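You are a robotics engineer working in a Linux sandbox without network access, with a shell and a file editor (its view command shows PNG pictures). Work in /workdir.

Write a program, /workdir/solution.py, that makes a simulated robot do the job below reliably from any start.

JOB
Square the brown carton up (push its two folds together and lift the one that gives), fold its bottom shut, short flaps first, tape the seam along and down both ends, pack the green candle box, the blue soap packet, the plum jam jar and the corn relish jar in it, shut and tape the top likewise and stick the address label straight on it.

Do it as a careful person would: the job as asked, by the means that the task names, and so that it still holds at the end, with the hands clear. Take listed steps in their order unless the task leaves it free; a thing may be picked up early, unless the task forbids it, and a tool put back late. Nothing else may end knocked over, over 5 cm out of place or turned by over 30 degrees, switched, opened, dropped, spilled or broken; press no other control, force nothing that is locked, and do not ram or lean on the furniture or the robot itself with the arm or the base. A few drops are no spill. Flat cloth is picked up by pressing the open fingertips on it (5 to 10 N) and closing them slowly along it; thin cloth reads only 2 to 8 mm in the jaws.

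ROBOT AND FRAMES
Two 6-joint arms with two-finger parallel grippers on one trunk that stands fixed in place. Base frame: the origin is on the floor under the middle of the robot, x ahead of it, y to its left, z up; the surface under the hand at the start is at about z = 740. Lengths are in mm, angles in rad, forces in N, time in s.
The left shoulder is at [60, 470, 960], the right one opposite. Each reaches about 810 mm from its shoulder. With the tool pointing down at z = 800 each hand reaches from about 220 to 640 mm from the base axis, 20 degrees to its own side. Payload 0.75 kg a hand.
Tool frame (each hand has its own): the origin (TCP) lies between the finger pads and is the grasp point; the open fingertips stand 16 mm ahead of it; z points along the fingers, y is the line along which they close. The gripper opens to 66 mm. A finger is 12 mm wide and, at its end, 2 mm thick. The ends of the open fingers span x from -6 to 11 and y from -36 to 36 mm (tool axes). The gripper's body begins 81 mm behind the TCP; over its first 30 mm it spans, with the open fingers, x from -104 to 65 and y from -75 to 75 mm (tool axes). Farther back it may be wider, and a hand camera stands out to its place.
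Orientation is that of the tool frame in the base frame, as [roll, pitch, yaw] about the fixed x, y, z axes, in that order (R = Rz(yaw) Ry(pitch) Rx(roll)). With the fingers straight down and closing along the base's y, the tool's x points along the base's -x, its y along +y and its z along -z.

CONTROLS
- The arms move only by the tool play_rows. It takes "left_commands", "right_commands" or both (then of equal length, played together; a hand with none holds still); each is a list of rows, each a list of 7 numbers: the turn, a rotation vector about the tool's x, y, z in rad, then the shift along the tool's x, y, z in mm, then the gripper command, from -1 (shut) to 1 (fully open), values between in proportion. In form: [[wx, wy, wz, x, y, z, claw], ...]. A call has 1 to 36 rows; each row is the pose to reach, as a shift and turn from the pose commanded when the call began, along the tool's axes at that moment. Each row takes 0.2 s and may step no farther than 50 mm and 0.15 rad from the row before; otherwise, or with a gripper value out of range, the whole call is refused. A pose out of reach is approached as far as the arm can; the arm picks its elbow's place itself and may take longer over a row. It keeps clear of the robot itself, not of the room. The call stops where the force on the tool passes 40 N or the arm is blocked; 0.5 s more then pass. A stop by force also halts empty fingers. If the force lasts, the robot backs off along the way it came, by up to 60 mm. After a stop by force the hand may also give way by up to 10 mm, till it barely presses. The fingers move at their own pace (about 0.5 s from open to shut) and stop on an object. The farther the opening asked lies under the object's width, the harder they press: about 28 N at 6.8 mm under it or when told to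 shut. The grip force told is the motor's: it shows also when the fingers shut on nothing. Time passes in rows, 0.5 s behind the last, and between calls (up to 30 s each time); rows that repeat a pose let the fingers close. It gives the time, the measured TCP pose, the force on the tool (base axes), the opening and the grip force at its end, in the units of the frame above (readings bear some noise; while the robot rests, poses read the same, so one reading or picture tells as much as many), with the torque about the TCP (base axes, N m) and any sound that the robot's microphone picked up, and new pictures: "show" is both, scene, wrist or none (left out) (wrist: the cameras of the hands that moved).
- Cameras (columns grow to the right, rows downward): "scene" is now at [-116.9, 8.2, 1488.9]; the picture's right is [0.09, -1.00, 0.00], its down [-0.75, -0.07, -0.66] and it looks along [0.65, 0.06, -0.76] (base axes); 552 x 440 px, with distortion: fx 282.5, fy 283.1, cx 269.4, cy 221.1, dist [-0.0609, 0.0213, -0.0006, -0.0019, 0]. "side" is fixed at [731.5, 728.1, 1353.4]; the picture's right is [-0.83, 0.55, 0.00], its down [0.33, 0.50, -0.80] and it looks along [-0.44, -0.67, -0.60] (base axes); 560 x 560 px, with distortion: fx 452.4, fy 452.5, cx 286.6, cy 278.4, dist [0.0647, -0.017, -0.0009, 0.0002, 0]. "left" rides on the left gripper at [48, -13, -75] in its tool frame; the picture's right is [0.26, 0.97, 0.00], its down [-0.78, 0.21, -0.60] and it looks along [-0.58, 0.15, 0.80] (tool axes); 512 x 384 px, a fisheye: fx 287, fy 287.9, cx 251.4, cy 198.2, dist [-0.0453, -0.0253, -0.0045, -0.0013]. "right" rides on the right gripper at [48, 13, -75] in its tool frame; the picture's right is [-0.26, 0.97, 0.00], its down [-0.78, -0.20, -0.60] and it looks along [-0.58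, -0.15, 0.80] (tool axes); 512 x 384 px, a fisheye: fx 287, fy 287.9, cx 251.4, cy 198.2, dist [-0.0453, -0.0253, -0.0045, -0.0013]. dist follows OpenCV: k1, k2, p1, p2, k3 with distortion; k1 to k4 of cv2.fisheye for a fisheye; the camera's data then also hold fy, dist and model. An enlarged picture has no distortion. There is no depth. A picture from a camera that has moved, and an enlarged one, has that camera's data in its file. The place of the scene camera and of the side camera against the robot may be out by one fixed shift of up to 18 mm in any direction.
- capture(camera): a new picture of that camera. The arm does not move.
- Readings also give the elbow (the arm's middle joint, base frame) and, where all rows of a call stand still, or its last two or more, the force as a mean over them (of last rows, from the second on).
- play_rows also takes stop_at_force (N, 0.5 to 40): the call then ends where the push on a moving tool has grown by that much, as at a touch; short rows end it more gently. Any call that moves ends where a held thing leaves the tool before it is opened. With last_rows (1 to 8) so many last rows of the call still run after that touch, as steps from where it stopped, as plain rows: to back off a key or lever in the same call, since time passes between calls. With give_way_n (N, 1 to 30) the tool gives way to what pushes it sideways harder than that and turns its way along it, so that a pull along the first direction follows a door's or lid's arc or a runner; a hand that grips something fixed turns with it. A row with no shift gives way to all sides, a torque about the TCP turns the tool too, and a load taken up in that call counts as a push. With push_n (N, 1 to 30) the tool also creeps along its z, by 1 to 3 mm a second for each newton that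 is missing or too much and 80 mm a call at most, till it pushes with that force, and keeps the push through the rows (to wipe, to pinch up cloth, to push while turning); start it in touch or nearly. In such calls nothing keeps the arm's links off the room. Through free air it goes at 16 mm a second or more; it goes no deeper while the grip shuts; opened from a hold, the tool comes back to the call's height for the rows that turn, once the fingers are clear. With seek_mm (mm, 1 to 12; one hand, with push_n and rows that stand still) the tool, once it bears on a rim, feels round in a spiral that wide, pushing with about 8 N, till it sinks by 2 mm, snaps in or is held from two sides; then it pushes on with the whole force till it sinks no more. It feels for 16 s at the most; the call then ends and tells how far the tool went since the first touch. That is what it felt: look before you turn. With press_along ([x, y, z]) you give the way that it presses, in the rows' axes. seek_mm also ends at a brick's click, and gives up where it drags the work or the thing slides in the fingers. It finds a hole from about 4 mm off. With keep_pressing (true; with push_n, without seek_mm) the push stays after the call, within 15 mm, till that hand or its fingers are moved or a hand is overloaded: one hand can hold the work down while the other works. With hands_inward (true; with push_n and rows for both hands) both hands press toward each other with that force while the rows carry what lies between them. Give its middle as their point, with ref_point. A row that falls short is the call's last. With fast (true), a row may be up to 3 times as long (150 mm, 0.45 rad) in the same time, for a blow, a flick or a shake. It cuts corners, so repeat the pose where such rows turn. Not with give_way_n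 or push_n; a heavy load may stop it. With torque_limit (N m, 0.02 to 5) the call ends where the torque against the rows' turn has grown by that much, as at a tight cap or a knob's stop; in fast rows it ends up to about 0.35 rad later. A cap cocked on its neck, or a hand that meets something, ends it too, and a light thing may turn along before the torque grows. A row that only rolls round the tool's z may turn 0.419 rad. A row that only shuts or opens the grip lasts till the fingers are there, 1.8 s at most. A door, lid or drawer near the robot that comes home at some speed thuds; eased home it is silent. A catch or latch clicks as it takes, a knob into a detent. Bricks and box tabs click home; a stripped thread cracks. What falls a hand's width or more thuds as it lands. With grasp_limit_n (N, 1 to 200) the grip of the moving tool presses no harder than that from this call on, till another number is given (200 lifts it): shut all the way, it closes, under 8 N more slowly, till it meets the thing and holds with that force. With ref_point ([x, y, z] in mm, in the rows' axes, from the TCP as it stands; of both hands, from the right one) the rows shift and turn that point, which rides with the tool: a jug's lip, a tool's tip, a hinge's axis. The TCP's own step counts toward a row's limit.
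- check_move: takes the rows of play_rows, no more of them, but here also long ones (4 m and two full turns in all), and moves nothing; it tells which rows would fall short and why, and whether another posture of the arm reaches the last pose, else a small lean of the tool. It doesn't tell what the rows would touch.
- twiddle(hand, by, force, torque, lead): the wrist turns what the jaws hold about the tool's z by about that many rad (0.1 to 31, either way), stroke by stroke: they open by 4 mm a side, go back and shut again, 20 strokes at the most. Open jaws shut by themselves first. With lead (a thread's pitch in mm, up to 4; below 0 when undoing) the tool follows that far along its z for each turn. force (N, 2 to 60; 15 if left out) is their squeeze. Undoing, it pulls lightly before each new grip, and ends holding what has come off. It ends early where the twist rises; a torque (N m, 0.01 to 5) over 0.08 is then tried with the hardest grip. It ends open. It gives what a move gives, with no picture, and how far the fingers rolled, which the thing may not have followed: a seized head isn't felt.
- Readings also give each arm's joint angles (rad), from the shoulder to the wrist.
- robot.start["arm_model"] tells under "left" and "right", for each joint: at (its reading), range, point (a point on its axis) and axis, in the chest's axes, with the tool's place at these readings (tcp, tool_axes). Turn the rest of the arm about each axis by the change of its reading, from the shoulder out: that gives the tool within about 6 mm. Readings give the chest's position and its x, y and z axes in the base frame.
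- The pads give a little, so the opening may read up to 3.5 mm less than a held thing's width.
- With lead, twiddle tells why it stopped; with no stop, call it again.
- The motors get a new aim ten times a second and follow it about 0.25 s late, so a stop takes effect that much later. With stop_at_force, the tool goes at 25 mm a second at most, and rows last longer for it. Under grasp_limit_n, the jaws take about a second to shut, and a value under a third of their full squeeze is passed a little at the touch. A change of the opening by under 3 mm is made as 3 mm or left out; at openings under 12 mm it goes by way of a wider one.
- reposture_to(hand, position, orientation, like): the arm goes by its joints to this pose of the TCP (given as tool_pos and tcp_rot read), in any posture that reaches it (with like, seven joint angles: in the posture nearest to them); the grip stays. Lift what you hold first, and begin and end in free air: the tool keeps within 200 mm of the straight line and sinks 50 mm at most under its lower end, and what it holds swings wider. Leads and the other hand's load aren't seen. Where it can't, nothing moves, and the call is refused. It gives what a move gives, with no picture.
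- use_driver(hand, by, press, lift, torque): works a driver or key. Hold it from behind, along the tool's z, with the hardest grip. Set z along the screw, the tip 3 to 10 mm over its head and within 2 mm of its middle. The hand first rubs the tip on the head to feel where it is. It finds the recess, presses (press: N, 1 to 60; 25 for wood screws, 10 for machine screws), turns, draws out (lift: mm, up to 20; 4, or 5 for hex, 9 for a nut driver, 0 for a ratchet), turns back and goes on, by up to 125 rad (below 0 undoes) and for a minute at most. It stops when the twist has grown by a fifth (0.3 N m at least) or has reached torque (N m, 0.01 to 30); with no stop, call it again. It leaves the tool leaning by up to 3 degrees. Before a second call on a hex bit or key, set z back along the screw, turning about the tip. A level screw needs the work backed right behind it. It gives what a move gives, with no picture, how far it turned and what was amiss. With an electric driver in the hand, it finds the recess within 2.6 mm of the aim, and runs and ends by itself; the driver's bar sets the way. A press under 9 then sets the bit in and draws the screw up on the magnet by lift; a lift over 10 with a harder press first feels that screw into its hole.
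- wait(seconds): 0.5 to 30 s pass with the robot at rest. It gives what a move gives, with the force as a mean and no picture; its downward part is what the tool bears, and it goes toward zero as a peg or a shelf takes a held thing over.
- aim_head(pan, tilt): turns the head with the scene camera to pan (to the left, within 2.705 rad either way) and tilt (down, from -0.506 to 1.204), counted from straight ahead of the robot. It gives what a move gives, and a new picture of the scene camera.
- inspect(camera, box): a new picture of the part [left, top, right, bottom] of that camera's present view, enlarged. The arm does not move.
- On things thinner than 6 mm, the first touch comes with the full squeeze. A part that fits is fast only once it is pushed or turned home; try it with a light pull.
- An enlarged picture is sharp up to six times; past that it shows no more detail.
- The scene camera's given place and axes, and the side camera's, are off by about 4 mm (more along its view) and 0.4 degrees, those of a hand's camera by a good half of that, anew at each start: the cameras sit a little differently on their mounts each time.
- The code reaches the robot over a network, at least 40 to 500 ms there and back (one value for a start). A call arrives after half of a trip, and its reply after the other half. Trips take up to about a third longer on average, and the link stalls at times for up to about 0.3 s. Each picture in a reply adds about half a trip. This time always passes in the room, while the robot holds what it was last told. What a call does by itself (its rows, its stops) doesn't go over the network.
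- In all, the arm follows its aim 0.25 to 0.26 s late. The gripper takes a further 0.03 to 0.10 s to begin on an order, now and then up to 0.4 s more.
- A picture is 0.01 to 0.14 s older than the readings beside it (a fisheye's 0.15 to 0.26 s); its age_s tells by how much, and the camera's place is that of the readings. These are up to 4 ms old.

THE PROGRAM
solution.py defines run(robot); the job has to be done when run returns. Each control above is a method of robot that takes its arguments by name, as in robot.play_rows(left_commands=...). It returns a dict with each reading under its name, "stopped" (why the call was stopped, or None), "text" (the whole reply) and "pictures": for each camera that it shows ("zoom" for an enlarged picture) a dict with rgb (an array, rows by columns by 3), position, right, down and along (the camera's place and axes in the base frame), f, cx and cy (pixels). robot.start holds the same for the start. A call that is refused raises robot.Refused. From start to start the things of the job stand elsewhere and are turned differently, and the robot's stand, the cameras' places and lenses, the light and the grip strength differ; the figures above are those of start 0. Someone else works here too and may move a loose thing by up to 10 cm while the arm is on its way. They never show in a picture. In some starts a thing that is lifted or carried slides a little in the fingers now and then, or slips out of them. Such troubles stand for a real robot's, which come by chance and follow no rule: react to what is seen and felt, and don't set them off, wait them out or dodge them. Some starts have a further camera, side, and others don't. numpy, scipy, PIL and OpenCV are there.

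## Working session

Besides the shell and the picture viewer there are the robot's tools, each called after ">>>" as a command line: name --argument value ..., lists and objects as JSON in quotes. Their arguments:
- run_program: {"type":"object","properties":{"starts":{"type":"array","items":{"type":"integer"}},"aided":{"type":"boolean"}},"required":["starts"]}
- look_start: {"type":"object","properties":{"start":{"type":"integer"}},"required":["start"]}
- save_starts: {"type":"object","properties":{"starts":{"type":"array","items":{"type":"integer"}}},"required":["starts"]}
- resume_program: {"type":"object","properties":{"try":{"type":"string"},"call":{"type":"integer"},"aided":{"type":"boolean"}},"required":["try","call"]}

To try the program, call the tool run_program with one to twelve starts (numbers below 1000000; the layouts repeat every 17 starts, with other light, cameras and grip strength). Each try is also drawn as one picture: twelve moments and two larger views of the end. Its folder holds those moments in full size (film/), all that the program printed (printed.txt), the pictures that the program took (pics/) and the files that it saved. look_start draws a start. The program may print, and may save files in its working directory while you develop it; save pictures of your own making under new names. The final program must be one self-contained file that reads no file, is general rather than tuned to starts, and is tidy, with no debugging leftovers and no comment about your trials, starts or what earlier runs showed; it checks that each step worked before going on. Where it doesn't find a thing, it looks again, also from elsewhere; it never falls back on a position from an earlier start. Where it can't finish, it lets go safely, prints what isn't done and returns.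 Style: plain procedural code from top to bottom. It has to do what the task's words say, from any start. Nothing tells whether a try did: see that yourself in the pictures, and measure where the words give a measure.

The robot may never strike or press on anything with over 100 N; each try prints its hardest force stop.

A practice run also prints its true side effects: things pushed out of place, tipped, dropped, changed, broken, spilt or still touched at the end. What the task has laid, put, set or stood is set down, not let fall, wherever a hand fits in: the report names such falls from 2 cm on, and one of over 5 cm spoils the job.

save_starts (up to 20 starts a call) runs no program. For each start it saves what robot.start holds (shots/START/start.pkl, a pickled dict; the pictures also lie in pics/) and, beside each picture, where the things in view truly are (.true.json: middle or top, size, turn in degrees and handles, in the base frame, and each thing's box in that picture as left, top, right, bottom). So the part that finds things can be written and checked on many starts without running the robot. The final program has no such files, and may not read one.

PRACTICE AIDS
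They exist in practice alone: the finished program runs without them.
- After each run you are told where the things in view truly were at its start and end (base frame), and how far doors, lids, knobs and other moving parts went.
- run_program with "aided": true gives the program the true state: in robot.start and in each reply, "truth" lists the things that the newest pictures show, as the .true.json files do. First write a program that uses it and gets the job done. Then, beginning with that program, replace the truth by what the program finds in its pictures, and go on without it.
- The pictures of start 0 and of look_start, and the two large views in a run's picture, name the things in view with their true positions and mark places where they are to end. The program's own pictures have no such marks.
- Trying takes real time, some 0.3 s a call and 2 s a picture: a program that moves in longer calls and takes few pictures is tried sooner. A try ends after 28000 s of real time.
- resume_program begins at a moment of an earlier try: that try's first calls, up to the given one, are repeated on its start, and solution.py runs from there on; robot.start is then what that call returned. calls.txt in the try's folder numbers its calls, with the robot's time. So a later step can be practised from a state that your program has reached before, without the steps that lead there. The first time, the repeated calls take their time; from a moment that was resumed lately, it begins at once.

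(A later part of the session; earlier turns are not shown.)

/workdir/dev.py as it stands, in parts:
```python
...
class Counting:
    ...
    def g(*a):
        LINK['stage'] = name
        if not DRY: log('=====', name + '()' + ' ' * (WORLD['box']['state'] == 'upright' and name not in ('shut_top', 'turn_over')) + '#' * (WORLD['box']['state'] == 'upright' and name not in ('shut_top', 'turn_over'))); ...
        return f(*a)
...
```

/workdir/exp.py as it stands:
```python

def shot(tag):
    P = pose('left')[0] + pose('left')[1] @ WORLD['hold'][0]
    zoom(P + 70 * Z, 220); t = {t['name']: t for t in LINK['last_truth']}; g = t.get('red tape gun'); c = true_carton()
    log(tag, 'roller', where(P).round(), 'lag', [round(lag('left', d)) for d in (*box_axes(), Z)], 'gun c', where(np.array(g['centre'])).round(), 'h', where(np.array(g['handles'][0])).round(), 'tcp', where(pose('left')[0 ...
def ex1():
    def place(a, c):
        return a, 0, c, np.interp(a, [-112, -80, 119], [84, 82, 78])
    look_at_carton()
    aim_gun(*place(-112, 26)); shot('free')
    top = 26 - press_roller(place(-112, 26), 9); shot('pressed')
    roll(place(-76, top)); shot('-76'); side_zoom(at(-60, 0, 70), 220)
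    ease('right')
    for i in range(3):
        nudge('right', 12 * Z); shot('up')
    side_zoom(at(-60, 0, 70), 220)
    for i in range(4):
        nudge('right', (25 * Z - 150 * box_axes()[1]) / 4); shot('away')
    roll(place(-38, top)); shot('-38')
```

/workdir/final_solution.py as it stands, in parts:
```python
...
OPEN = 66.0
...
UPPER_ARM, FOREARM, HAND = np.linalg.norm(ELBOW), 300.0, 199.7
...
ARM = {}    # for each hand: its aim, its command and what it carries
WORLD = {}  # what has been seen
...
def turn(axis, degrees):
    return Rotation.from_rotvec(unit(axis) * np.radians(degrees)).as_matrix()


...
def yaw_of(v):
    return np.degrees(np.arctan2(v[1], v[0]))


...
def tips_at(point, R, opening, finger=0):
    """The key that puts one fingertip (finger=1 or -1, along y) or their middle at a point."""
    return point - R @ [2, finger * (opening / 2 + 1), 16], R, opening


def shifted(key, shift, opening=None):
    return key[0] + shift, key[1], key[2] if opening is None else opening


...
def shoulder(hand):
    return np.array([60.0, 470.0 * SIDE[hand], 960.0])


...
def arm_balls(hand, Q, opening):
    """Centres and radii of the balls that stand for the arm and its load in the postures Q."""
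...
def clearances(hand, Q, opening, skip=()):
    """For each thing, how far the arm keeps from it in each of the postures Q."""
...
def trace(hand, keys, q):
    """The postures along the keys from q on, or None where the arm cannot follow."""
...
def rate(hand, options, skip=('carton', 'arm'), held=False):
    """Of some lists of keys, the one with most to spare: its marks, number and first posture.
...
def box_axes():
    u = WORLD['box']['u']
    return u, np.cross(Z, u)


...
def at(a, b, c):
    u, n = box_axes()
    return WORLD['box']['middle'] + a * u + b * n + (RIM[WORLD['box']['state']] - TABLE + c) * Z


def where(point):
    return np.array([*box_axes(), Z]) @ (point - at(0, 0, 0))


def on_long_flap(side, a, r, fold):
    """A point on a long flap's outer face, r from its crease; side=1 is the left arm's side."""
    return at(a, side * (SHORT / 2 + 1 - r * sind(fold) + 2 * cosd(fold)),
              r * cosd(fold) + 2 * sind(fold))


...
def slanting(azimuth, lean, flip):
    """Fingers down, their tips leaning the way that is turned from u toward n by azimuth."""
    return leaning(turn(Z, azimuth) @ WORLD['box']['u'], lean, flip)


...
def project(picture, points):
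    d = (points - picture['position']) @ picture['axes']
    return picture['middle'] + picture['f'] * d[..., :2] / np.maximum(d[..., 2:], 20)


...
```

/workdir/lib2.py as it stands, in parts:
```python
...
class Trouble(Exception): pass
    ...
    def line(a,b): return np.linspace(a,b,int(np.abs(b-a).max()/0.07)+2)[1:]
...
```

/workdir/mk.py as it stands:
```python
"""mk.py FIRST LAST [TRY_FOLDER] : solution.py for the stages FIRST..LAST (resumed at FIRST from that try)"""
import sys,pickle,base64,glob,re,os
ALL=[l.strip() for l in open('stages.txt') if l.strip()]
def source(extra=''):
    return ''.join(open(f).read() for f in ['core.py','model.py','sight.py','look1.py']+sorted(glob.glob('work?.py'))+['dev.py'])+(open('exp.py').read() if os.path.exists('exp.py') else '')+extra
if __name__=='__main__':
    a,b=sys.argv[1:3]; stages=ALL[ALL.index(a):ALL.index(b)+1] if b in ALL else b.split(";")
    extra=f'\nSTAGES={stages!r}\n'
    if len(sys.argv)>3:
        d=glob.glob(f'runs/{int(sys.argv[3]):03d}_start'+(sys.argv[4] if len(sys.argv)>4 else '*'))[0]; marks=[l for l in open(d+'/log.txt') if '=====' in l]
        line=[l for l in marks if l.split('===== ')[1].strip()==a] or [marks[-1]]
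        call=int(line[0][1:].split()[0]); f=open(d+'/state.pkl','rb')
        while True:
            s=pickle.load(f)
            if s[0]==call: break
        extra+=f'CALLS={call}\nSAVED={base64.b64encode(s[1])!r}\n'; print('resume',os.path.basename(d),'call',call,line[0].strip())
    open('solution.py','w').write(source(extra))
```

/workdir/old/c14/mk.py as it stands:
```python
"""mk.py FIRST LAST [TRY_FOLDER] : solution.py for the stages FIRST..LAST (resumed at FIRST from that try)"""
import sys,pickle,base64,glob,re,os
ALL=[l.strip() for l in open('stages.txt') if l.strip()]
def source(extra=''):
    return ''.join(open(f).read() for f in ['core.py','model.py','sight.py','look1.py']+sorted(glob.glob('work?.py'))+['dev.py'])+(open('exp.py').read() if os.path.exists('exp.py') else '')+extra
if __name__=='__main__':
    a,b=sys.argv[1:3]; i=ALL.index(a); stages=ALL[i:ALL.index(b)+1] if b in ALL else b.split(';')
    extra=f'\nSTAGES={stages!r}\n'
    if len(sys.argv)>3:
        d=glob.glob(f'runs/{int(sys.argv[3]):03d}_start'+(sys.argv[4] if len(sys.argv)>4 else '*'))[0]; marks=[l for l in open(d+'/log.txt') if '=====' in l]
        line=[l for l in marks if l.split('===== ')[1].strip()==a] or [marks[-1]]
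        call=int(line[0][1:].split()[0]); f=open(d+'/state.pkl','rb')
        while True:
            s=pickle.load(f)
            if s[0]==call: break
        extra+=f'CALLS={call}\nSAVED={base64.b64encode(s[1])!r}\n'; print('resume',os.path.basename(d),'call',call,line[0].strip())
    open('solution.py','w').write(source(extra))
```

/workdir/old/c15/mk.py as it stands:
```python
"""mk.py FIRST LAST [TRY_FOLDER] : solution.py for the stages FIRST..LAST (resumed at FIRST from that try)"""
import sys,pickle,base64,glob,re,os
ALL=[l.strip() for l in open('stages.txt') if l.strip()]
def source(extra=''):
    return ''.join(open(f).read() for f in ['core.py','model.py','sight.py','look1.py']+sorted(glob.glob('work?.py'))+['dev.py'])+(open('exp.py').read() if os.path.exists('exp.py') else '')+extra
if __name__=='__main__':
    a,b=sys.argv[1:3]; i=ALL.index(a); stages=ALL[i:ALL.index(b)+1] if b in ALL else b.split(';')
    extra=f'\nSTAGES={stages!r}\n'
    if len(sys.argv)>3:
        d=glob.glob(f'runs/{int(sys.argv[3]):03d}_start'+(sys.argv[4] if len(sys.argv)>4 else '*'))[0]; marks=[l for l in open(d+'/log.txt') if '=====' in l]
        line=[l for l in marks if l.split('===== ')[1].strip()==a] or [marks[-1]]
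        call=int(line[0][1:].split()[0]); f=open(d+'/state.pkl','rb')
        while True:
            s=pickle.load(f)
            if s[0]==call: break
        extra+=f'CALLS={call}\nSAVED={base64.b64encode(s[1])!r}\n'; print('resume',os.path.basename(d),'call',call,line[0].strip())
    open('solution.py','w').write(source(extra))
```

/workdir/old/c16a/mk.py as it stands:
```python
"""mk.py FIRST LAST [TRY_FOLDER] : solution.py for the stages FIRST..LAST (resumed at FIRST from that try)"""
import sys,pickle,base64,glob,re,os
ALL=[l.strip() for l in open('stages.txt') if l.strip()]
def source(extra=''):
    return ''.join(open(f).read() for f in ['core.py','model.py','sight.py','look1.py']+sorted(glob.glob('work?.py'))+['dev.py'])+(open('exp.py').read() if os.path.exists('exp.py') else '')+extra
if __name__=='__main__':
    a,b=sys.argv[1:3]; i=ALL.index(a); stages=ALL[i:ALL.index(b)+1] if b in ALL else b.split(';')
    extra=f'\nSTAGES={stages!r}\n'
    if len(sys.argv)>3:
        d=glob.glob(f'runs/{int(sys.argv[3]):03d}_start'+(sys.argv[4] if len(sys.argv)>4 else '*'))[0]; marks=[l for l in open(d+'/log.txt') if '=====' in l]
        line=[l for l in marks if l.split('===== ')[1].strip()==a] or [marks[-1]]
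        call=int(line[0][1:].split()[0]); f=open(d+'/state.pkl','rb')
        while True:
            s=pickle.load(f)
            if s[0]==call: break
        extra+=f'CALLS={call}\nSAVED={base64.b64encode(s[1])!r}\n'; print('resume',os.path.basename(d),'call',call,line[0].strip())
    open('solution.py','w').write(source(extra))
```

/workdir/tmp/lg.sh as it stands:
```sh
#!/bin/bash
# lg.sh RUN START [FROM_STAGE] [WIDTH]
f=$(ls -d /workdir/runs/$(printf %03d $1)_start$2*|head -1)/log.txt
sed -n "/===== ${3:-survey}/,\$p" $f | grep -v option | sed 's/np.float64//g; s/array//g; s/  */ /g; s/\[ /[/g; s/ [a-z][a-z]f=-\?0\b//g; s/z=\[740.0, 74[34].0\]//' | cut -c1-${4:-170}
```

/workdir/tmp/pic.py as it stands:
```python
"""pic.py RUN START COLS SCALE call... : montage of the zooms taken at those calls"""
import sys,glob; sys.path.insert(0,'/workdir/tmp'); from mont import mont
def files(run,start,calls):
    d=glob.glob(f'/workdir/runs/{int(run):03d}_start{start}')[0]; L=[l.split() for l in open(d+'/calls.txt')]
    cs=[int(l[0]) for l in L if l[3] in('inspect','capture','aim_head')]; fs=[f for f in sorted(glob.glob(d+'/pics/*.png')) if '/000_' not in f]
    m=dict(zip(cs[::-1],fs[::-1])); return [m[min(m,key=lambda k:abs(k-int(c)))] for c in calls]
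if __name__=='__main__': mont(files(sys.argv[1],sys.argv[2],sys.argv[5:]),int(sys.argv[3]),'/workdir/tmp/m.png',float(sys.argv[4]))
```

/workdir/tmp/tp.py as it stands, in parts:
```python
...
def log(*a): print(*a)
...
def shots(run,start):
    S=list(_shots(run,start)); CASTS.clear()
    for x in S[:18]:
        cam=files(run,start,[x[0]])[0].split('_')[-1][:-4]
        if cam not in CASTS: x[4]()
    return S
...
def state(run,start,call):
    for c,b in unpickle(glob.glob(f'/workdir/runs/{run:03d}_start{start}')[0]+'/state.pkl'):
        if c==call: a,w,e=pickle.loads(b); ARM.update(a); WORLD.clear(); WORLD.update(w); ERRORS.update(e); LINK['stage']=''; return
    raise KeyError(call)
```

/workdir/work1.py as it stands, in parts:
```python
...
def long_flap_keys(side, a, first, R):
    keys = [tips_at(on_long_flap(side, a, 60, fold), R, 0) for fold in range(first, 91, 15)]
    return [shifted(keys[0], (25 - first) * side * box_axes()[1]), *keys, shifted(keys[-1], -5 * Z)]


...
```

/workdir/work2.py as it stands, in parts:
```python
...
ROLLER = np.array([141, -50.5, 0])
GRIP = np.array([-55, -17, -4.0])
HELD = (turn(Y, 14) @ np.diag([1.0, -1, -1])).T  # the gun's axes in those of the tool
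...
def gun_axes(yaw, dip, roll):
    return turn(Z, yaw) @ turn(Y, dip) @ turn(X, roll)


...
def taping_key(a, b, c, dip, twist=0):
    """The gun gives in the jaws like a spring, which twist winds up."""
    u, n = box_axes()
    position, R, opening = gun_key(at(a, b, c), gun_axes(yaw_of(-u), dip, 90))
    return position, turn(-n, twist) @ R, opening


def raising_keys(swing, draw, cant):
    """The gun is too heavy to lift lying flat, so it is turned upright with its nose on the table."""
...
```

```bash
cd /workdir && export OMP_NUM_THREADS=1 && cat > tmp/t8.py <<'E'
from tp import *
S=shots(91,33)
for call,stage,T,box,get in S:
    if stage=='survey' and 'red tape gun' in T and 'zoom' in files(91,33,[call])[0]:
        p=get(); g=T['red tape gun']; c=np.array(g['centre']); R=turn(Z,g['yaw'])
        px=project(p,c)
        if (px>60).all() and (px<p['size']-60).all(): best=p,c,R,call
p,c,R,call=best; print(call)
xs,ys=np.meshgrid(np.arange(-180,180,.4),np.arange(100,-100,-.4))
P=c+np.stack([xs,ys,0*xs-26],-1)@R.T
im=cv2.remap(p['rgb'][...,::-1],project(p,P).astype(np.float32),None,cv2.INTER_CUBIC).copy()
for x in range(-150,180,50): cv2.line(im,(int((x+180)/.4),0),(int((x+180)/.4),500),(0,255,0),1); cv2.putText(im,str(x),(int((x+180)/.4),12),0,.4,(0,0,0))
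for y in range(-100,100,50): cv2.line(im,(0,int((100-y)/.4)),(900,int((100-y)/.4)),(0,255,0),1); cv2.putText(im,str(y),(0,int((100-y)/.4)),0,.4,(0,0,0))
cv2.imwrite('m.png',im)
state(91,33,215)
C,r=arm_balls('right',ARM['right']['q'],66); W=np.array([where(v) for v in C[0]])
for i in np.argsort(W[:,0]-r)[:16]: print(i,W[i].round(),r[i])
k=taping_key(-76,0,8,82); G=gun_axes(yaw_of(-box_axes()[0]),82,90)
for v in ((141,-50.5,0),(-35,-35,-29),(32,8,0),(32,-50,-29),(125,-50,-29),(-55,-17,0)): print(v,where(at(-76,0,8)+G@(v-ROLLER)).round())
E
cd tmp && python3 t8.py
```

```text
Traceback (most recent call last):
  File "/workdir/tmp/t8.py", line 1, in <module>
    from tp import *
  File "/workdir/tmp/tp.py", line 3, in <module>
    import mk,glob,json,pickle,numpy as np,cv2
  File "/workdir/mk.py", line 3, in <module>
    ALL=[l.strip() for l in open('stages.txt') if l.strip()]
                            ~~~~^^^^^^^^^^^^^^
FileNotFoundError: [Errno 2] No such file or directory: 'stages.txt'
```

View /workdir/tmp/m.png

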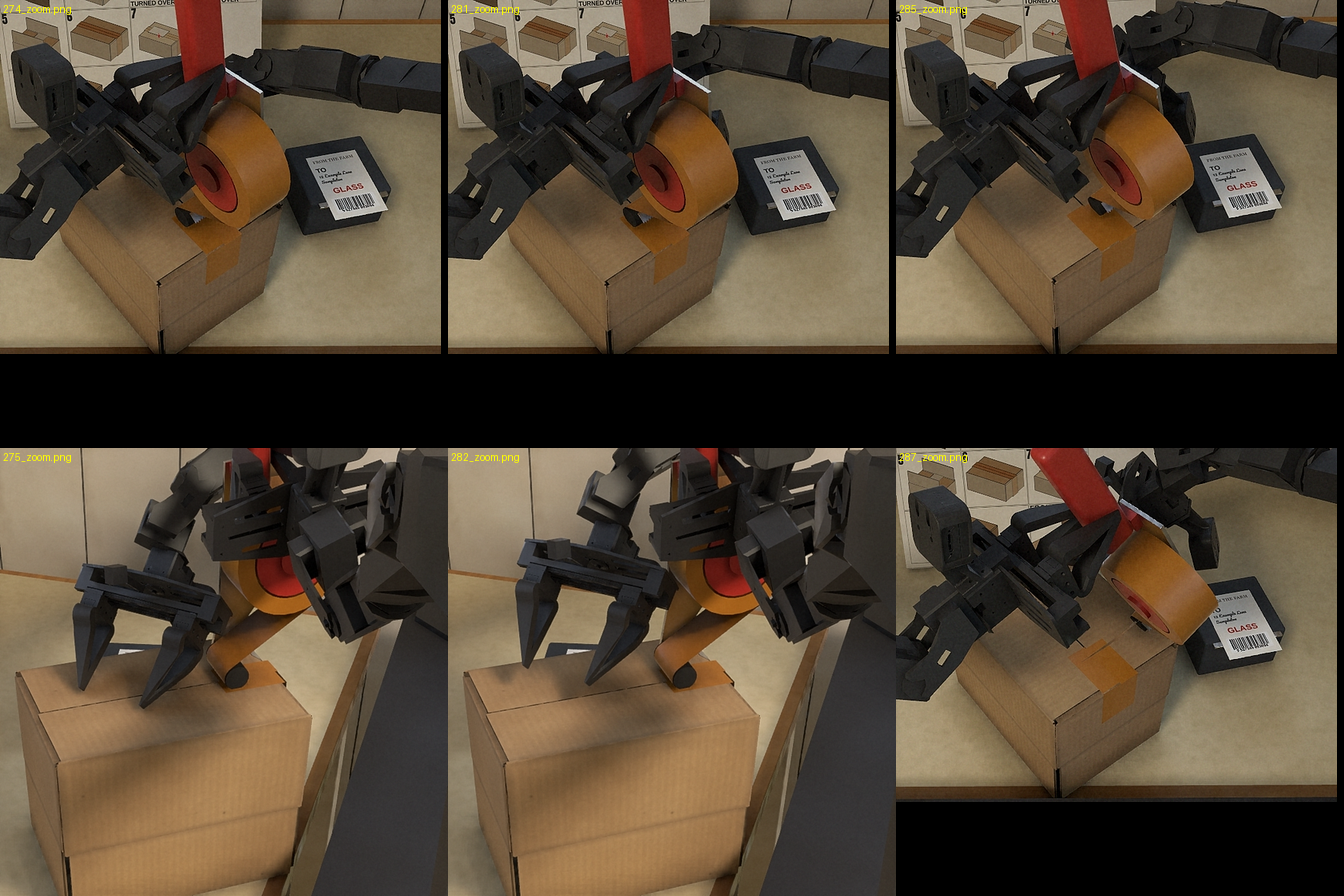

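```bash
cd /workdir && export OMP_NUM_THREADS=1 && sed -i "s#'m.png'#'tmp/m.png'#" tmp/t8.py && python3 tmp/t8.py
```

```text
6
45 [-429. -183.  147.] 35.0
44 [-396. -176.  185.] 35.0
43 [-362. -169.  223.] 35.0
42 [-329. -162.  261.] 40.0
41 [-284. -153.  241.] 30.0
40 [-239. -143.  222.] 28.0
39 [-194. -133.  202.] 28.0
38 [-149. -124.  182.] 40.0
37 [-104. -114.  163.] 40.0
36 [ -59. -105.  143.] 33.0
33 [ -61. -106.    4.] 25.0
32 [-48. -95.  21.] 25.0
35 [-38. -86. 115.] 33.0
26 [-46. -10.  56.] 14.0
34 [-18. -68.  88.] 33.0
31 [-35. -84.  48.] 15.0
(141, -50.5, 0) [-76.   0.   8.]
(-35, -35, -29) [-67. -29. 184.]
(32, 8, 0) [-119.   -0.  124.]
(32, -50, -29) [-61. -29. 116.]
(125, -50, -29) [-74. -29.  24.]
(-55, -17, 0) [-82.  -0. 207.]
```

View /workdir/tmp/m.png

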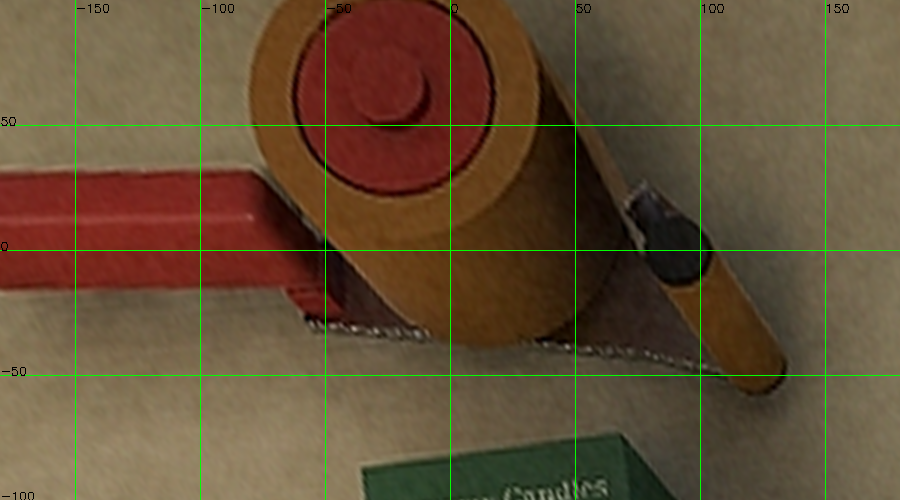

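```bash
cd /workdir && tmp/lg.sh 91 27 shut_top 150 | grep -v "heard: rip'\]\|heard: rip, rip'\]" | sed -n '1,175p' | cut -c1-135
```

```text
[479 933.5] ===== shut_top()
[482 943.1] look [394. 4.] yaw 34 wall 91 m 0.85 err [-6. -3. -0. -0.] btf=-41 ftf=-43
[485 951.8] short flaps l: e=[-2.3 1.5 2.3] F=[-1. -1. 8.] gap=0 r: e=[4.6 2.6 6.3] F=[3. 3. 4.] gap=66
[486 951.8] true [400. 7.] yaw 34 wall 91 ftf=-43 ltf=104 rtf=103
[491 969.0] look [396. 3.] yaw 33 wall 91 m 0.88 err [-5. -4. -1. -0.] btf=-41 ftf=-43 ltf=89 rtf=104
[497 983.1] back flap l: e=[-3.4 0.8 0.9] F=[-3. -0. 7.] gap=0 r: e=[4. 3.5 10.8] F=[2. 0. 6.] gap=0
[498 983.1] true [401. 8.] yaw 34 wall 91 btf=90 ftf=-43 ltf=90 rtf=104
[501 989.9] look [396. 5.] yaw 34 wall 91 m 0.90 err [-5. -3. 0. 0.] btf=90 ftf=-43 ltf=90 rtf=90
[505 1001.8] folded l: e=[-0.4 -2.2 8.6] F=[-3. 3. 8.] gap=0 r: e=[3.5 3.8 9.7] F=[1. 1. 6.] gap=0
[506 1001.8] true [403. 6.] yaw 33 wall 91 btf=90 ftf=90 ltf=90 rtf=90
[508 1006.6] holding l: e=[-0.3 -2.2 8.5] F=[-3. 4. 10.] gap=0 r: e=[6. 4.1 25.7] F=[0. -4. 8.] gap=66
[510 1008.6] look [399. 5.] yaw 33 wall 91 m 0.92 err [-3. -3. -0. -0.] btf=79 ftf=80 ltf=89 rtf=89
[510 1008.6] marks [9265. 8871. 7199.]
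[510 1008.6] ===== take_gun() #
[514 1020.1] saw tape [604. 265. -101.] m 0.77 err [-2. -9. -1.]
[520 1036.0] gun up l: e=[3.3 1.4 -10.3] F=[-1. -0. -8.] gap=22 r: e=[6.2 4.4 26.4] F=[-0. -2. 7.] gap=66
[520 1036.0] ===== tape_near_end() #
[521 1041.6] roller [-160. 23. 19.] lag [0, 0, 7] F [-2, -5, 3] 21.8 
[529 1049.4] held [3. -5. 5. -1. -0. 1.] m 0.37 roller [-167. -6. -21.] err c [-8. 2. -4.] h [-9. 2. -5.]
[532 1051.9] held [3. -5. 5. -2. 0. 1.] m 0.41 roller [-167. 4. -22.] err c [-9. 3. -5.] h [-8. 2. -5.]
[533 1054.5] roller [-141. -1. -38.] lag [0, 1, -1] F [2, 5, 7] 21.8 
[534 1056.7] roller [-90. 0. -18.] lag [10, -1, 1] F [5, 3, 8] 25.5 heard: rip
[535 1060.7] roller [-127. 2. 21.] lag [6, -1, 3] F [4, 4, 7] 21.8 
[535 1060.7] ===== tape_along() #
[536 1060.7] look [399. 4.] yaw 33 wall 91 m 0.85 err [-4. -3. 0. 0.] btf=80 ftf=82 ltf=89 rtf=89
[540 1064.5] held [6. -5. 3. -0. -6. -0.] m 0.75 roller [-111. -24. 25.] err c [-8. 3. -2.] h [-8. 3. -2.]
[542 1066.2] held [7. -5. 4. -0. -7. 0.] m 0.75 roller [-109. -4. 25.] err c [-9. 3. -2.] h [-7. 2. -2.]
[544 1067.7] held [8. -5. 4. -1. -7. -0.] m 0.75 roller [-111. -1. 26.] err c [-8. 3. -2.] h [-7. 2. -3.]
[545 1069.2] roller [-111. 0. 24.] lag [2, -1, -2] F [0, 2, 0] 21.8 
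[546 1070.2] roller [-110. -1. 22.] lag [2, -1, -4] F [0, 0, -4] 21.8 
[547 1071.2] roller [-110. -2. 20.] lag [3, 0, -6] F [0, 1, -3] 21.8 
[548 1072.5] roller [-110. -2. 18.] lag [3, -1, -8] F [1, 1, -3] 21.8 
[549 1072.5] !! ['heard: snap, rip']
[549 1073.5] roller [-110. -3. 16.] lag [3, -2, -10] F [0, 1, -6] 21.8 heard: snap, rip
[550 1074.5] roller [-111. -3. 13.] lag [3, -3, -11] F [0, 2, -5] 21.8 
[551 1075.5] roller [-111. -4. 11.] lag [3, -2, -13] F [1, 0, -7] 21.8 
[552 1076.5] roller [-111. -6. 11.] lag [3, -2, -16] F [1, 1, -8] 21.8 
[553 1077.6] roller [-112. -8. 11.] lag [3, -2, -20] F [1, 2, -10] 21.8 
[554 1078.6] roller [-112. -10. 10.] lag [4, -2, -24] F [1, 2, -12] 21.8 
[555 1080.6] roller [-79. -8. 11.] lag [4, -3, -24] F [2, 5, -4] 21.8 heard: rip
[557 1085.7] roller [-41. -9. 9.] lag [5, -2, -23] F [1, 5, -2] 21.8 
[558 1090.9] roller [-112. -12. 8.] lag [5, -1, -26] F [1, 2, -12] 21.8 
[559 1090.9] !! ['heard: snap']
[559 1093.9] roller [-39. 1. -20.] lag [4, 0, 1] F [1, 8, 6] 21.8 heard: snap
[560 1099.3] roller [-111. 2. -25.] lag [2, -2, 1] F [0, 2, 1] 21.8 
[561 1102.4] roller [-37. 2. -25.] lag [4, 0, 1] F [0, 6, 6] 21.8 
[562 1104.4] roller [-0. -0. -26.] lag [4, 1, 2] F [1, -6, 1] 21.8 
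[563 1106.4] roller [39. -1. -27.] lag [4, 2, 3] F [2, -4, 2] 21.8 
[564 1108.6] roller [79. 0. -26.] lag [4, 1, 2] F [3, -5, 2] 21.8 
[565 1110.7] roller [115. -3. -24.] lag [6, 2, -1] F [3, -5, 2] 21.8 
[565 1110.7] ===== tape_far_end() #
[566 1110.7] look [398. 4.] yaw 33 wall 92 m 0.96 err [-5. -3. -0. 1.] btf=90 ftf=90 ltf=90 rtf=90
[568 1117.2] look [397. 4.] yaw 33 wall 91 m 0.96 err [-6. -4. -0. 0.] btf=90 ftf=90 ltf=90 rtf=90
[572 1126.6] roller [153. -1. 20.] lag [5, 3, 2] F [5, -5, 2] 21.8 
[575 1130.5] held [4. -3. 3. -1. -5. -5.] m 0.04 roller [155. 11. 18.] err c [-8. 37. 4.] h [7. -21. -4.]
[576 1133.3] roller [118. -0. -3.] lag [0, 1, 1] F [-5, 6, 9] 21.8 
[577 1134.4] roller [118. -1. -2.] lag [0, 1, 0] F [-6, 6, 9] 21.8 
[578 1137.2] roller [119. -0. -8.] lag [-1, 1, 1] F [-6, 6, 10] 21.8 
[579 1138.2] roller [119. 0. -8.] lag [-1, 0, 1] F [-5, 6, 8] 21.8 
[580 1141.0] roller [115. 4. -33.] lag [2, -3, 23] F [-7, 8, 13] 21.8 
[581 1142.0] roller [115. 4. -34.] lag [3, -3, 23] F [-8, 8, 15] 21.8 
[582 1144.9] roller [119. -1. -24.] lag [-1, 1, 3] F [-5, 6, 9] 21.8 
[583 1145.9] roller [118. -1. -24.] lag [-1, 1, 3] F [-5, 6, 10] 21.8 
[584 1147.7] roller [118. -2. -39.] lag [0, 2, -1] F [4, -4, 0] 21.8 
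[585 1149.7] roller [151. -0. -39.] lag [-1, 1, 0] F [5, -6, 1] 21.8 
[586 1149.7] !! ['stopped in row 3 (left hand): the arm was blocked (hand on something outside); the commanded pose is now the measured
[586 1151.3] TROUBLE stopped in row 3 (left hand): the arm was blocked (hand on something outside); the commanded pose is now the measu
[590 1155.6] !! ['stopped in row 5 (left hand): the arm was blocked; the commanded pose is now the measured one']
[595 1166.8] !! ["left hand out of reach, approached as far as the arm can: row 16 (row 16: the arm can't take that pose from this post
[597 1178.9] marks [5764. 5402. 3482.]
[598 1178.9] look [400. 7.] yaw 32 wall 92 m 0.97 err [-1. -1. 0. 3.] 
[599 1178.9] saw tape [714. 271. -89.] m 0.45
[599 1178.9] ===== fold_long_flaps() #
[602 1190.9] look [400. 7.] yaw 32 wall 91 m 0.96 err [-5. -3. 0. 0.] btf=90 ftf=90 ltf=90 rtf=90
[607 1201.5] folded l: e=[2.3 0.5 7.2] F=[-3. 5. 10.] gap=0 r: e=[-0.9 2.6 10.9] F=[-2. -2. 10.] gap=0
[608 1201.5] true [406. 10.] yaw 33 wall 91 btf=90 ftf=90 ltf=90 rtf=90
[610 1206.2] holding l: e=[2.4 0.4 6.9] F=[-4. 4. 10.] gap=0 r: e=[-2.3 2.5 16.4] F=[1. 0. 7.] gap=66
[612 1208.2] look [400. 7.] yaw 32 wall 92 m 0.95 err [-4. -3. 0. 0.] btf=90 ftf=90 ltf=90 rtf=90
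[612 1208.2] marks [8447. 8197. 6122.]
[612 1208.2] ===== take_gun() #
[612 1208.2] TROUBLE the left hand cannot reach [696. 326. 825.] seal:2173 tape_seam:1781 g:2304 take_gun:1606 grip:1582 approach:526 c
[619 1225.8] marks [5845. 5556. 3568.]
[620 1225.8] look [400. 7.] yaw 32 wall 92 m 0.97 err [-2. -1. -1. 3.] 
[621 1225.8] saw tape [714. 270. -89.] m 0.46
[621 1225.8] ===== fold_long_flaps() #
[624 1237.8] look [400. 7.] yaw 32 wall 91 m 0.97 err [-6. -4. -1. 0.] btf=90 ftf=90 ltf=90 rtf=90
[629 1247.9] folded l: e=[5.7 0.9 6.7] F=[-1. 4. 14.] gap=0 r: e=[1.1 4.7 11.1] F=[0. -0. 9.] gap=0
[630 1247.9] true [406. 10.] yaw 33 wall 91 btf=90 ftf=90 ltf=90 rtf=90
[633 1253.6] holding l: e=[5.7 0.9 6.7] F=[-1. 4. 13.] gap=0 r: e=[1.4 4.6 16.3] F=[3. 3. 9.] gap=66
[635 1255.9] look [400. 7.] yaw 32 wall 92 m 0.95 err [-6. -4. -1. 0.] btf=90 ftf=90 ltf=90 rtf=90
[635 1255.9] marks [8477. 8255. 6104.]
[635 1255.9] ===== take_gun() #
[635 1255.9] TROUBLE the left hand cannot reach [696. 325. 825.] seal:2173 tape_seam:1781 g:2304 take_gun:1606 grip:1582 approach:526 c
[642 1273.3] marks [5848. 5543. 3558.]
[643 1273.3] look [400. 7.] yaw 32 wall 92 m 0.97 err [-2. -1. -1. 3.] 
[644 1273.3] saw tape [713. 270. -89.] m 0.46
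[644 1273.3] ===== fold_long_flaps() #
[647 1285.2] look [400. 7.] yaw 32 wall 91 m 0.97 err [-6. -3. -1. 0.] btf=90 ftf=90 ltf=90 rtf=90
[652 1295.5] folded l: e=[0.9 0.3 6.7] F=[0. 2. 14.] gap=0 r: e=[0.2 1.8 11.1] F=[-4. -4. 11.] gap=0
[653 1295.5] true [407. 10.] yaw 33 wall 91 btf=90 ftf=90 ltf=90 rtf=90
[655 1300.2] holding l: e=[0.8 0.3 6.6] F=[2. 2. 14.] gap=0 r: e=[1. 1.2 16.3] F=[5. 4. 7.] gap=66
[657 1302.3] look [401. 7.] yaw 32 wall 92 m 0.95 err [-5. -3. -1. 0.] btf=90 ftf=90 ltf=90 rtf=90
[657 1302.3] marks [8626. 8387. 6274.]
[657 1302.3] ===== take_gun() #
[657 1302.3] TROUBLE the left hand cannot reach [696. 325. 825.] seal:2173 tape_seam:1781 g:2304 take_gun:1606 grip:1582 approach:526 c
[663 1319.8] TROUBLE given up
[663 1319.8] END
[664 1319.8] true [402. 8.] yaw 33 wall 88 
```

```bash
cd /workdir && export OMP_NUM_THREADS=1 && cat tmp/frc.py && python3 tmp/frc.py 91 27 504 557 r | cut -c1-150 | awk '{k=$0; sub(/^[0-9]+ /,"",k); print}' | sed -n '1,22p'; grep -h "look.*tf=" runs/0{89,90}_start*/log.txt | grep "btf=[6-9]" | cut -c1-140 | head -30
```

```text
"""frc.py RUN START first last"""
import sys,pickle,glob,numpy as np
np.set_printoptions(precision=1,suppress=True,linewidth=200)
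d=glob.glob(f'/workdir/runs/{int(sys.argv[1]):03d}_start{sys.argv[2]}')[0]; f=open(d+'/forces.pkl','rb')
while True:
    try: c,r=pickle.load(f)
    except EOFError: break
    if int(sys.argv[3])<=c<=int(sys.argv[4]): print(c,*[f"{h[0]} p={np.array(v[2]).round()} d={v[0][0]-v[2]} F={v[4]}" for h,v in r.items() if len(sys.argv)<6 or h[0]==sys.argv[5]])
504 r p=[491.  12. 864.] d=[ -6.1  -3.6 -20.1] F=[0.6, 0.3, 6.8]
505 r p=[491.  12. 864.] d=[ -6.1  -3.6 -19.9] F=[0.8, 0.6, 6.1]
507 r p=[462.  21. 874.] d=[-5.9 -0.1 -8.1] F=[0.1, -4.4, 11.8]
508 r p=[461.  22. 874.] d=[-4.1  0.4 -3.7] F=[0.3, -3.6, 8.0]
509 r p=[461.  22. 875.] d=[-4.3  0.2 -4.1] F=[0.4, -2.2, 7.8]
511 r p=[461.  22. 875.] d=[-4.3  0.2 -4.2] F=[1.1, -1.4, 7.9]
512 r p=[461.  22. 875.] d=[-4.4  0.2 -4.2] F=[0.4, -1.7, 7.5]
515 r p=[461.  22. 875.] d=[-4.4  0.2 -4.2] F=[1.0, -1.0, 6.8]
516 r p=[461.  22. 875.] d=[-4.4  0.2 -4.2] F=[0.5, -1.8, 8.2]
517 r p=[461.  22. 875.] d=[-4.4  0.2 -4.2] F=[0.1, -0.4, 6.9]
518 r p=[461.  22. 875.] d=[-4.4  0.2 -4.2] F=[1.0, -0.5, 5.3]
519 r p=[461.  22. 875.] d=[-4.3  0.2 -4.4] F=[-0.2, -1.2, 7.0]
520 r p=[461.  22. 875.] d=[-4.3  0.2 -4.4] F=[-0.4, -1.7, 7.0]
521 r p=[461.  22. 875.] d=[-4.2  0.1 -4.4] F=[0.7, 0.6, 6.7]
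522 r p=[460.  22. 874.] d=[ -9.1  -5.9 -27.2] F=[3.2, 3.9, 13.2]
523 r p=[460.  22. 873.] d=[-11.8  -8.9 -38.5] F=[6.0, 6.0, 18.1]
524 r p=[460.  22. 873.] d=[-13.  -10.1 -43.6] F=[5.1, 3.9, 25.5]
525 r p=[460.  22. 873.] d=[-10.7  -8.2 -36.3] F=[3.5, 3.2, 21.5]
526 r p=[460.  22. 873.] d=[-10.7  -8.2 -36.3] F=[2.2, 1.9, 20.8]
527 r p=[460.  22. 873.] d=[-10.7  -8.2 -36.3] F=[3.0, 2.4, 20.1]
528 r p=[460.  22. 873.] d=[-10.7  -8.2 -36.3] F=[2.5, 1.8, 20.4]
530 r p=[460.  22. 873.] d=[-10.7  -8.2 -36.3] F=[2.5, 1.7, 21.2]
[480 873.2] look [367.   3.] yaw 50 wall 92 m 0.84 err [ 1. -0. -0.  1.] btf=89 ftf=-42 ltf=90 rtf=90
[488 889.3] look [369.   2.] yaw 49 wall 92 m 0.91 err [1. 1. 0. 1.] btf=82 ftf=85 ltf=90 rtf=89
[518 942.4] look [368.   2.] yaw 49 wall 92 m 0.92 err [0. 1. 0. 1.] btf=85 ftf=88 ltf=90 rtf=90
[537 967.1] look [369.   2.] yaw 49 wall 92 m 0.89 err [1. 1. 0. 1.] btf=90 ftf=90 ltf=90 rtf=90
[539 974.1] look [369.   2.] yaw 49 wall 92 m 0.89 err [1. 1. 0. 1.] btf=90 ftf=90 ltf=90
[439 793.5] look [356.   4.] yaw 37 wall 92 m 0.84 err [-12.  -1.   0.   1.] btf=90 ftf=-42 ltf=90 rtf=90
[449 809.5] look [357.   4.] yaw 37 wall 93 m 0.89 err [-11.  -1.  -0.   1.] btf=80 ftf=82 ltf=90 rtf=90
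[475 853.6] look [357.   3.] yaw 37 wall 93 m 0.89 err [-11.  -2.   0.   1.] btf=80 ftf=83 ltf=90
[497 877.2] look [357.   4.] yaw 37 wall 93 m 0.88 err [-12.  -1.   0.   1.] btf=90 ftf=90 ltf=90 rtf=90
[499 883.3] look [359.   5.] yaw 37 wall 95 m 0.86 err [-10.  -0.   0.   3.] btf=90 ftf=90 ltf=90 rtf=90
[558 984.8] look [359.   9.] yaw 36 wall 93 m 0.83 err [-12.  -2.  -0.   1.] btf=90 ftf=90 ltf=90 rtf=90
[459 991.7] look [395.  14.] yaw 35 wall 92 m 0.84 err [-2.  5. -0.  0.] btf=90 ftf=-42 ltf=90 rtf=90
[466 1008.5] look [396.  14.] yaw 34 wall 93 m 0.80 err [-2.  5. -1.  0.] btf=80 ftf=81 ltf=90 rtf=90
[500 1010.8] look [354.  12.] yaw 39 wall 93 m 0.86 err [-5.  2. -0.  1.] btf=90 ftf=-44 ltf=90 rtf=90
[509 1029.8] look [356.  12.] yaw 38 wall 93 m 0.87 err [-4.  1. -1.  1.] btf=80 ftf=81 ltf=90 rtf=90
[540 1090.1] look [356.  10.] yaw 39 wall 92 m 0.92 err [-4. -0. -0.  1.] btf=80 ftf=82 ltf=90
[559 1117.9] look [355.  11.] yaw 38 wall 93 m 0.88 err [-5.  1. -1.  1.] btf=88 ftf=88 ltf=90 rtf=90
[561 1125.0] look [355.  11.] yaw 39 wall 93 m 0.85 err [-4.  1. -0.  2.] btf=88 ftf=88 ltf=90 rtf=90
[611 1235.8] look [355.  11.] yaw 37 wall 93 m 0.73 err [-5.  0. -1.  1.] btf=88 ftf=88 ltf=90 rtf=90
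[615 1247.7] look [356.  10.] yaw 38 wall 93 m 0.76 err [-4. -0. -0.  1.] btf=88 ftf=88 ltf=90 rtf=90
[481 943.7] look [326. 173.] yaw 33 wall 93 m 0.90 err [ 1.  5. -1.  1.] btf=75 ftf=84 ltf=90 rtf=89
```

```bash
cd /workdir && for d in runs/0{89,90,91}_start*; do echo -n "$d: "; grep -h "right option ./4\|holding" $d/log.txt | grep "fold_long\|shut_top\|holding" | sed 's/.*\] *\(fold\|shut\)[a-z_]* right option \(.\).*/\1 \2/; s/.*holding.*r: e=\[\(.*\)\] F.*/(\1)/' | tr '\n' ' ' | sed 's/  */ /g'; echo; done; sed -n '/^def long_flap_keys/,/^def back_flap_options/p' work1.py
```

```text
runs/089_start17: 
runs/089_start19: 
runs/089_start21: fold 0 ( 5.9 -1.8 16.7) 
runs/089_start22: fold 0 ( 2.2 2.5 11.5) shut 2 ( 7.1 -1.6 18.2) 
runs/089_start23: fold 0 ( 2.2 1. 14.7) shut 2 ( 6.7 2.6 24.6) 
runs/089_start25: fold 0 ( 1.8 -2.7 14.7) shut 2 ( 4.2 2.7 24.2) 
runs/090_start17: fold 0 (-2.3 -2.6 12.9) shut 2 ( 0.1 0.3 22.7) 
runs/090_start19: fold 0 ( 0.7 -1.5 14.5) shut 0 ( 9.8 -8.3 9. ) fold 1 fold 1 fold 1 fold 1 fold 1 fold 1 ( 2.7 4.7 24. ) 
runs/090_start20: fold 0 ( 1.3 1.7 14.8) shut 0 (12.8 -9.7 8.6) fold 1 fold 1 fold 1 fold 1 fold 1 
runs/090_start25: fold 0 (-0.4 0.3 14. ) shut 2 (11.8 -8.9 7.9) fold 1 fold 1 fold 1 ( 0.7 3.9 14.9) fold 1 fold 1 fold 1 
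runs/090_start26: 
runs/090_start27: fold 0 ( 1.7 3.3 15. ) fold 1 (-4.4 1.7 16.4) fold 1 (-4.1 4.2 16.3) fold 1 (-3.6 4. 16.4) 
runs/090_start28: 
runs/090_start33: fold 0 (-1. 1.6 13.5) fold 1 (-0.8 4.1 14.8) 
runs/091_start19: fold 0 ( 0.2 0.3 13.8) 
runs/091_start25: fold 0 ( 2.1 -3.3 15.2) fold 1 ( 0.6 1.9 16.1) fold 1 ( 3.2 2.7 15.9) fold 1 ( 0.5 -0.2 15.9) 
runs/091_start26: fold 0 ( 1.1 0.9 14.1) fold 1 ( 0.5 1.5 15.5) fold 1 ( 0.3 1.4 15.9) fold 1 (-0.8 -0.3 16.1) 
runs/091_start27: fold 0 ( 3.1 0.1 15.5) shut 2 ( 6. 4.1 25.7) fold 1 (-2.3 2.5 16.4) fold 1 ( 1.4 4.6 16.3) fold 1 ( 1. 1.2 16.3) 
runs/091_start28: fold 0 ( 0.7 1.4 17.4) fold 1 ( 0.4 0.6 18.8) fold 1 ( 0.2 3.6 19. ) fold 1 ( 0.1 1.6 19.3) 
runs/091_start33: fold 0 (-1.9 0.3 13.5) fold 1 (-0.8 0.9 15. ) fold 1 (-2.4 -0.4 15.3) fold 3 (-1.7 -1.3 15.6) 
def long_flap_keys(side, a, first, R):
    keys = [tips_at(on_long_flap(side, a, 60, fold), R, 0) for fold in range(first, 91, 15)]
    return [shifted(keys[0], (25 - first) * side * box_axes()[1]), *keys, shifted(keys[-1], -5 * Z)]


def front_flap_options(first):
    return [long_flap_keys(1, 88, first, slanting(azimuth, lean, flip))
            for azimuth in (-90, -110) for lean in (40, 46) for flip in (1, -1)]


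def back_flap_options(first):
```

```bash
cd /workdir && export OMP_NUM_THREADS=1
rm exp.py; cat > dry_more.py <<'E'
def back_flap_options(first, seen=set()):
    def keys(R, flip):
        point, raised = on_long_flap(-1, 80, 60, 90) - 6 * Z, turn(turn(Z, 40) @ box_axes()[0], 12) @ R
        return [*long_flap_keys(-1, 80, first, R), *[tips_at(point, raised, w, flip) for w in (0, 22, 44, OPEN)],
                tips_at(point - 4 * Z, R, OPEN, flip)]
    O=[(l,f) for f in (1,-1) for l in (38,43,50)]
    out=[keys(slanting(40, lean, flip), flip) for lean,flip in O]
    if first not in seen:
        seen.add(first); s=''
        for o,k in zip(O,out):
            skip=('carton',) if first else ('carton','arm')
            m,_,q=rate('right',[k],skip)
            if q is None: s+=f' {o}:--'; continue
            Q=trace('right',k,q); c=clearances('right',Q,66,skip); n=min(c,key=lambda n:c[n].min())
            s+=f' {o[0]*o[1]}:{m:.0f}(m{min(map(joint_margin,Q)):.2f} b{abs(Q[:,4]).min():.2f} {n[:4]}{c[n].min():.0f})'
        print(first,s)
    return out
E
python3 dry.py 0 2 4 8 10 16 | grep -v '^---' | cut -c1-230; : > dry_more.py
```

```text
   option: drag [30.4  0.   0. ]
   option: yaw 36
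0  38:35(m0.51 b0.68 tabl172) 43:35(m0.55 b0.57 tabl171) 50:35(m0.59 b0.45 tabl152) -38:34(m0.50 b0.69 tabl172) -43:34(m0.54 b0.58 tabl171) -50:34(m0.58 b0.45 tabl170)
   option (0, 24)
   option: yaw 40
-45  38:26(m0.33 b0.59 arm6) 43:27(m0.36 b0.52 arm7) 50:28(m0.38 b0.48 arm8) -38:-22(m0.32 b0.60 arm-41) -43:-17(m0.35 b0.53 arm-36) -50:-2(m0.38 b0.48 arm-21)
   option: slide blue soap packet [468. 209.] [347. 434.] 85.0 [-9, 139]
   option: yaw 32
0  38:35(m0.48 b0.70 stan171) 43:35(m0.52 b0.59 tabl171) 50:35(m0.56 b0.47 tabl152) -38:34(m0.47 b0.72 stan170) -43:34(m0.51 b0.60 tabl171) -50:34(m0.55 b0.48 tabl170)
   option (0, 24)
   option: yaw 34
-45  38:26(m0.35 b0.54 arm6) 43:27(m0.38 b0.45 arm7) 50:28(m0.40 b0.40 arm8) -38:-22(m0.35 b0.55 arm-41) -43:-17(m0.38 b0.46 arm-36) -50:-2(m0.40 b0.40 arm-21)
   option: drag [29.6 23.7  0. ]
   option: slide blue soap packet [314. 245.] [240. 470.] 85.0 [2, 113]
   option: yaw 38
0  38:35(m0.47 b0.73 leaf150) 43:35(m0.51 b0.63 leaf150) 50:35(m0.55 b0.53 leaf150) -38:34(m0.46 b0.74 leaf150) -43:34(m0.51 b0.64 leaf150) -50:34(m0.55 b0.53 leaf149)
   option (0, 24)
   option: yaw 40
-45  38:26(m0.33 b0.59 arm6) 43:27(m0.36 b0.52 arm7) 50:28(m0.38 b0.48 arm8) -38:-22(m0.32 b0.60 arm-41) -43:-17(m0.35 b0.53 arm-36) -50:-2(m0.38 b0.48 arm-21)
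   option: slide corn relish jar [398. 206.] [412. 401.] 85.0 [2, 130]
   option: yaw 32
0  38:35(m0.43 b0.74 stan165) 43:35(m0.47 b0.62 stan171) 50:35(m0.52 b0.50 tabl152) -38:34(m0.41 b0.75 stan163) -43:34(m0.46 b0.63 stan169) -50:34(m0.51 b0.51 tabl170)
   option (0, 24)
   option: yaw 32
-45  38:25(m0.33 b0.55 arm6) 43:26(m0.36 b0.46 arm7) 50:27(m0.38 b0.39 arm8) -38:-21(m0.32 b0.56 arm-41) -43:-16(m0.35 b0.47 arm-36) -50:-2(m0.38 b0.39 arm-21)
   option: slide green candle box [422. 253.] [430. 283.] 7.0 [3, 27]
   option: slide corn relish jar [340. 148.] [370. 208.] 7.0 [-12, 14]
   option: drag [ 2.5 47.  -0. ]
   option: yaw 32
0  38:35(m0.43 b0.74 red 161) 43:35(m0.47 b0.62 red 162) 50:35(m0.52 b0.50 tabl152) -38:34(m0.41 b0.75 red 161) -43:34(m0.46 b0.63 red 162) -50:34(m0.51 b0.51 red 161)
   option (0, 24)
   option: yaw 32
-45  38:25(m0.33 b0.55 arm6) 43:26(m0.36 b0.46 arm7) 50:27(m0.38 b0.39 arm8) -38:-21(m0.32 b0.56 arm-41) -43:-16(m0.35 b0.47 arm-36) -50:-2(m0.38 b0.39 arm-21)
   option: yaw 32
0  38:35(m0.51 b0.68 feed129) 43:35(m0.55 b0.57 feed117) 50:35(m0.59 b0.45 feed102) -38:34(m0.50 b0.69 tabl172) -43:34(m0.54 b0.58 feed169) -50:34(m0.58 b0.45 feed159)
   option (50, 24)
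   option: yaw 38
-45  38:26(m0.35 b0.57 arm6) 43:27(m0.38 b0.49 arm7) 50:28(m0.40 b0.45 arm8) -38:-22(m0.34 b0.58 arm-41) -43:-17(m0.37 b0.50 arm-36) -50:-2(m0.40 b0.45 arm-21)
```

```bash
cd /workdir && export OMP_NUM_THREADS=1 && grep -n "===== take_gun\|saw tape" runs/091_start26/log.txt | head -5; cat > tmp/t9.py <<'E'
from tp import *
call=[int(l[1:].split()[0]) for l in open('runs/091_start26/log.txt') if '===== take_gun' in l][0]
state(91,26,call); WORLD['hold'] = HELD @ (ROLLER - GRIP), HELD
print(WORLD['things']['red tape gun'])
for cant in (0,8,11,15):
  for swing in (35,15):
    for draw in (0.7,0.3):
        up=raising_keys(swing,draw,cant); ks=[shifted(up[0],60*Z),*up]
        print(cant,swing,draw,[int(np.linalg.norm(k[0]-HAND*k[1][:,2]-shoulder('left'))) for k in ks],round(rate('left',[ks],('carton','arm','red tape gun'))[0]))
E
python3 tmp/t9.py
```

```text
4:[6 7.6]    saw tape [639. 260. -76.] m 0.69
25:[46 97.2]    saw tape [633. 269. -76.] m 0.70
38:[53 109.7]    saw tape [633. 269. -76.] m 0.69
118:[208 381.8] ===== take_gun()
122:[218 404.1]    saw tape [633. 268. -76.] m 0.64
(array([633.1, 268.9, 769. ]), np.float64(-76.4204761641254))
0 35 0.7 [592, 589, 608, 616, 601, 568, 491, 409, 413, 432] -1000
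0 35 0.3 [592, 589, 609, 620, 614, 595, 531, 445, 448, 462] -1000
0 15 0.7 [592, 589, 608, 616, 604, 585, 527, 432, 435, 432] -1000
0 15 0.3 [592, 589, 609, 620, 617, 612, 568, 475, 478, 462] -1000
8 35 0.7 [570, 567, 577, 595, 601, 568, 491, 409, 413, 432] -1000
8 35 0.3 [570, 567, 577, 600, 614, 595, 531, 445, 448, 462] -1000
8 15 0.7 [570, 567, 577, 595, 604, 585, 527, 432, 435, 432] -1000
8 15 0.3 [570, 567, 577, 600, 617, 612, 568, 475, 478, 462] -1000
11 35 0.7 [562, 559, 565, 578, 601, 568, 491, 409, 413, 432] -1000
11 35 0.3 [562, 559, 566, 582, 614, 595, 531, 445, 448, 462] -1000
11 15 0.7 [562, 559, 565, 578, 604, 585, 527, 432, 435, 432] -1000
11 15 0.3 [562, 559, 566, 582, 617, 612, 568, 475, 478, 462] -1000
15 35 0.7 [551, 548, 549, 554, 601, 568, 491, 409, 413, 432] -1000
15 35 0.3 [551, 548, 550, 559, 614, 595, 531, 445, 448, 462] -1000
15 15 0.7 [551, 548, 549, 554, 604, 585, 527, 432, 435, 432] -1000
15 15 0.3 [551, 548, 550, 559, 617, 612, 568, 475, 478, 462] -1000
```

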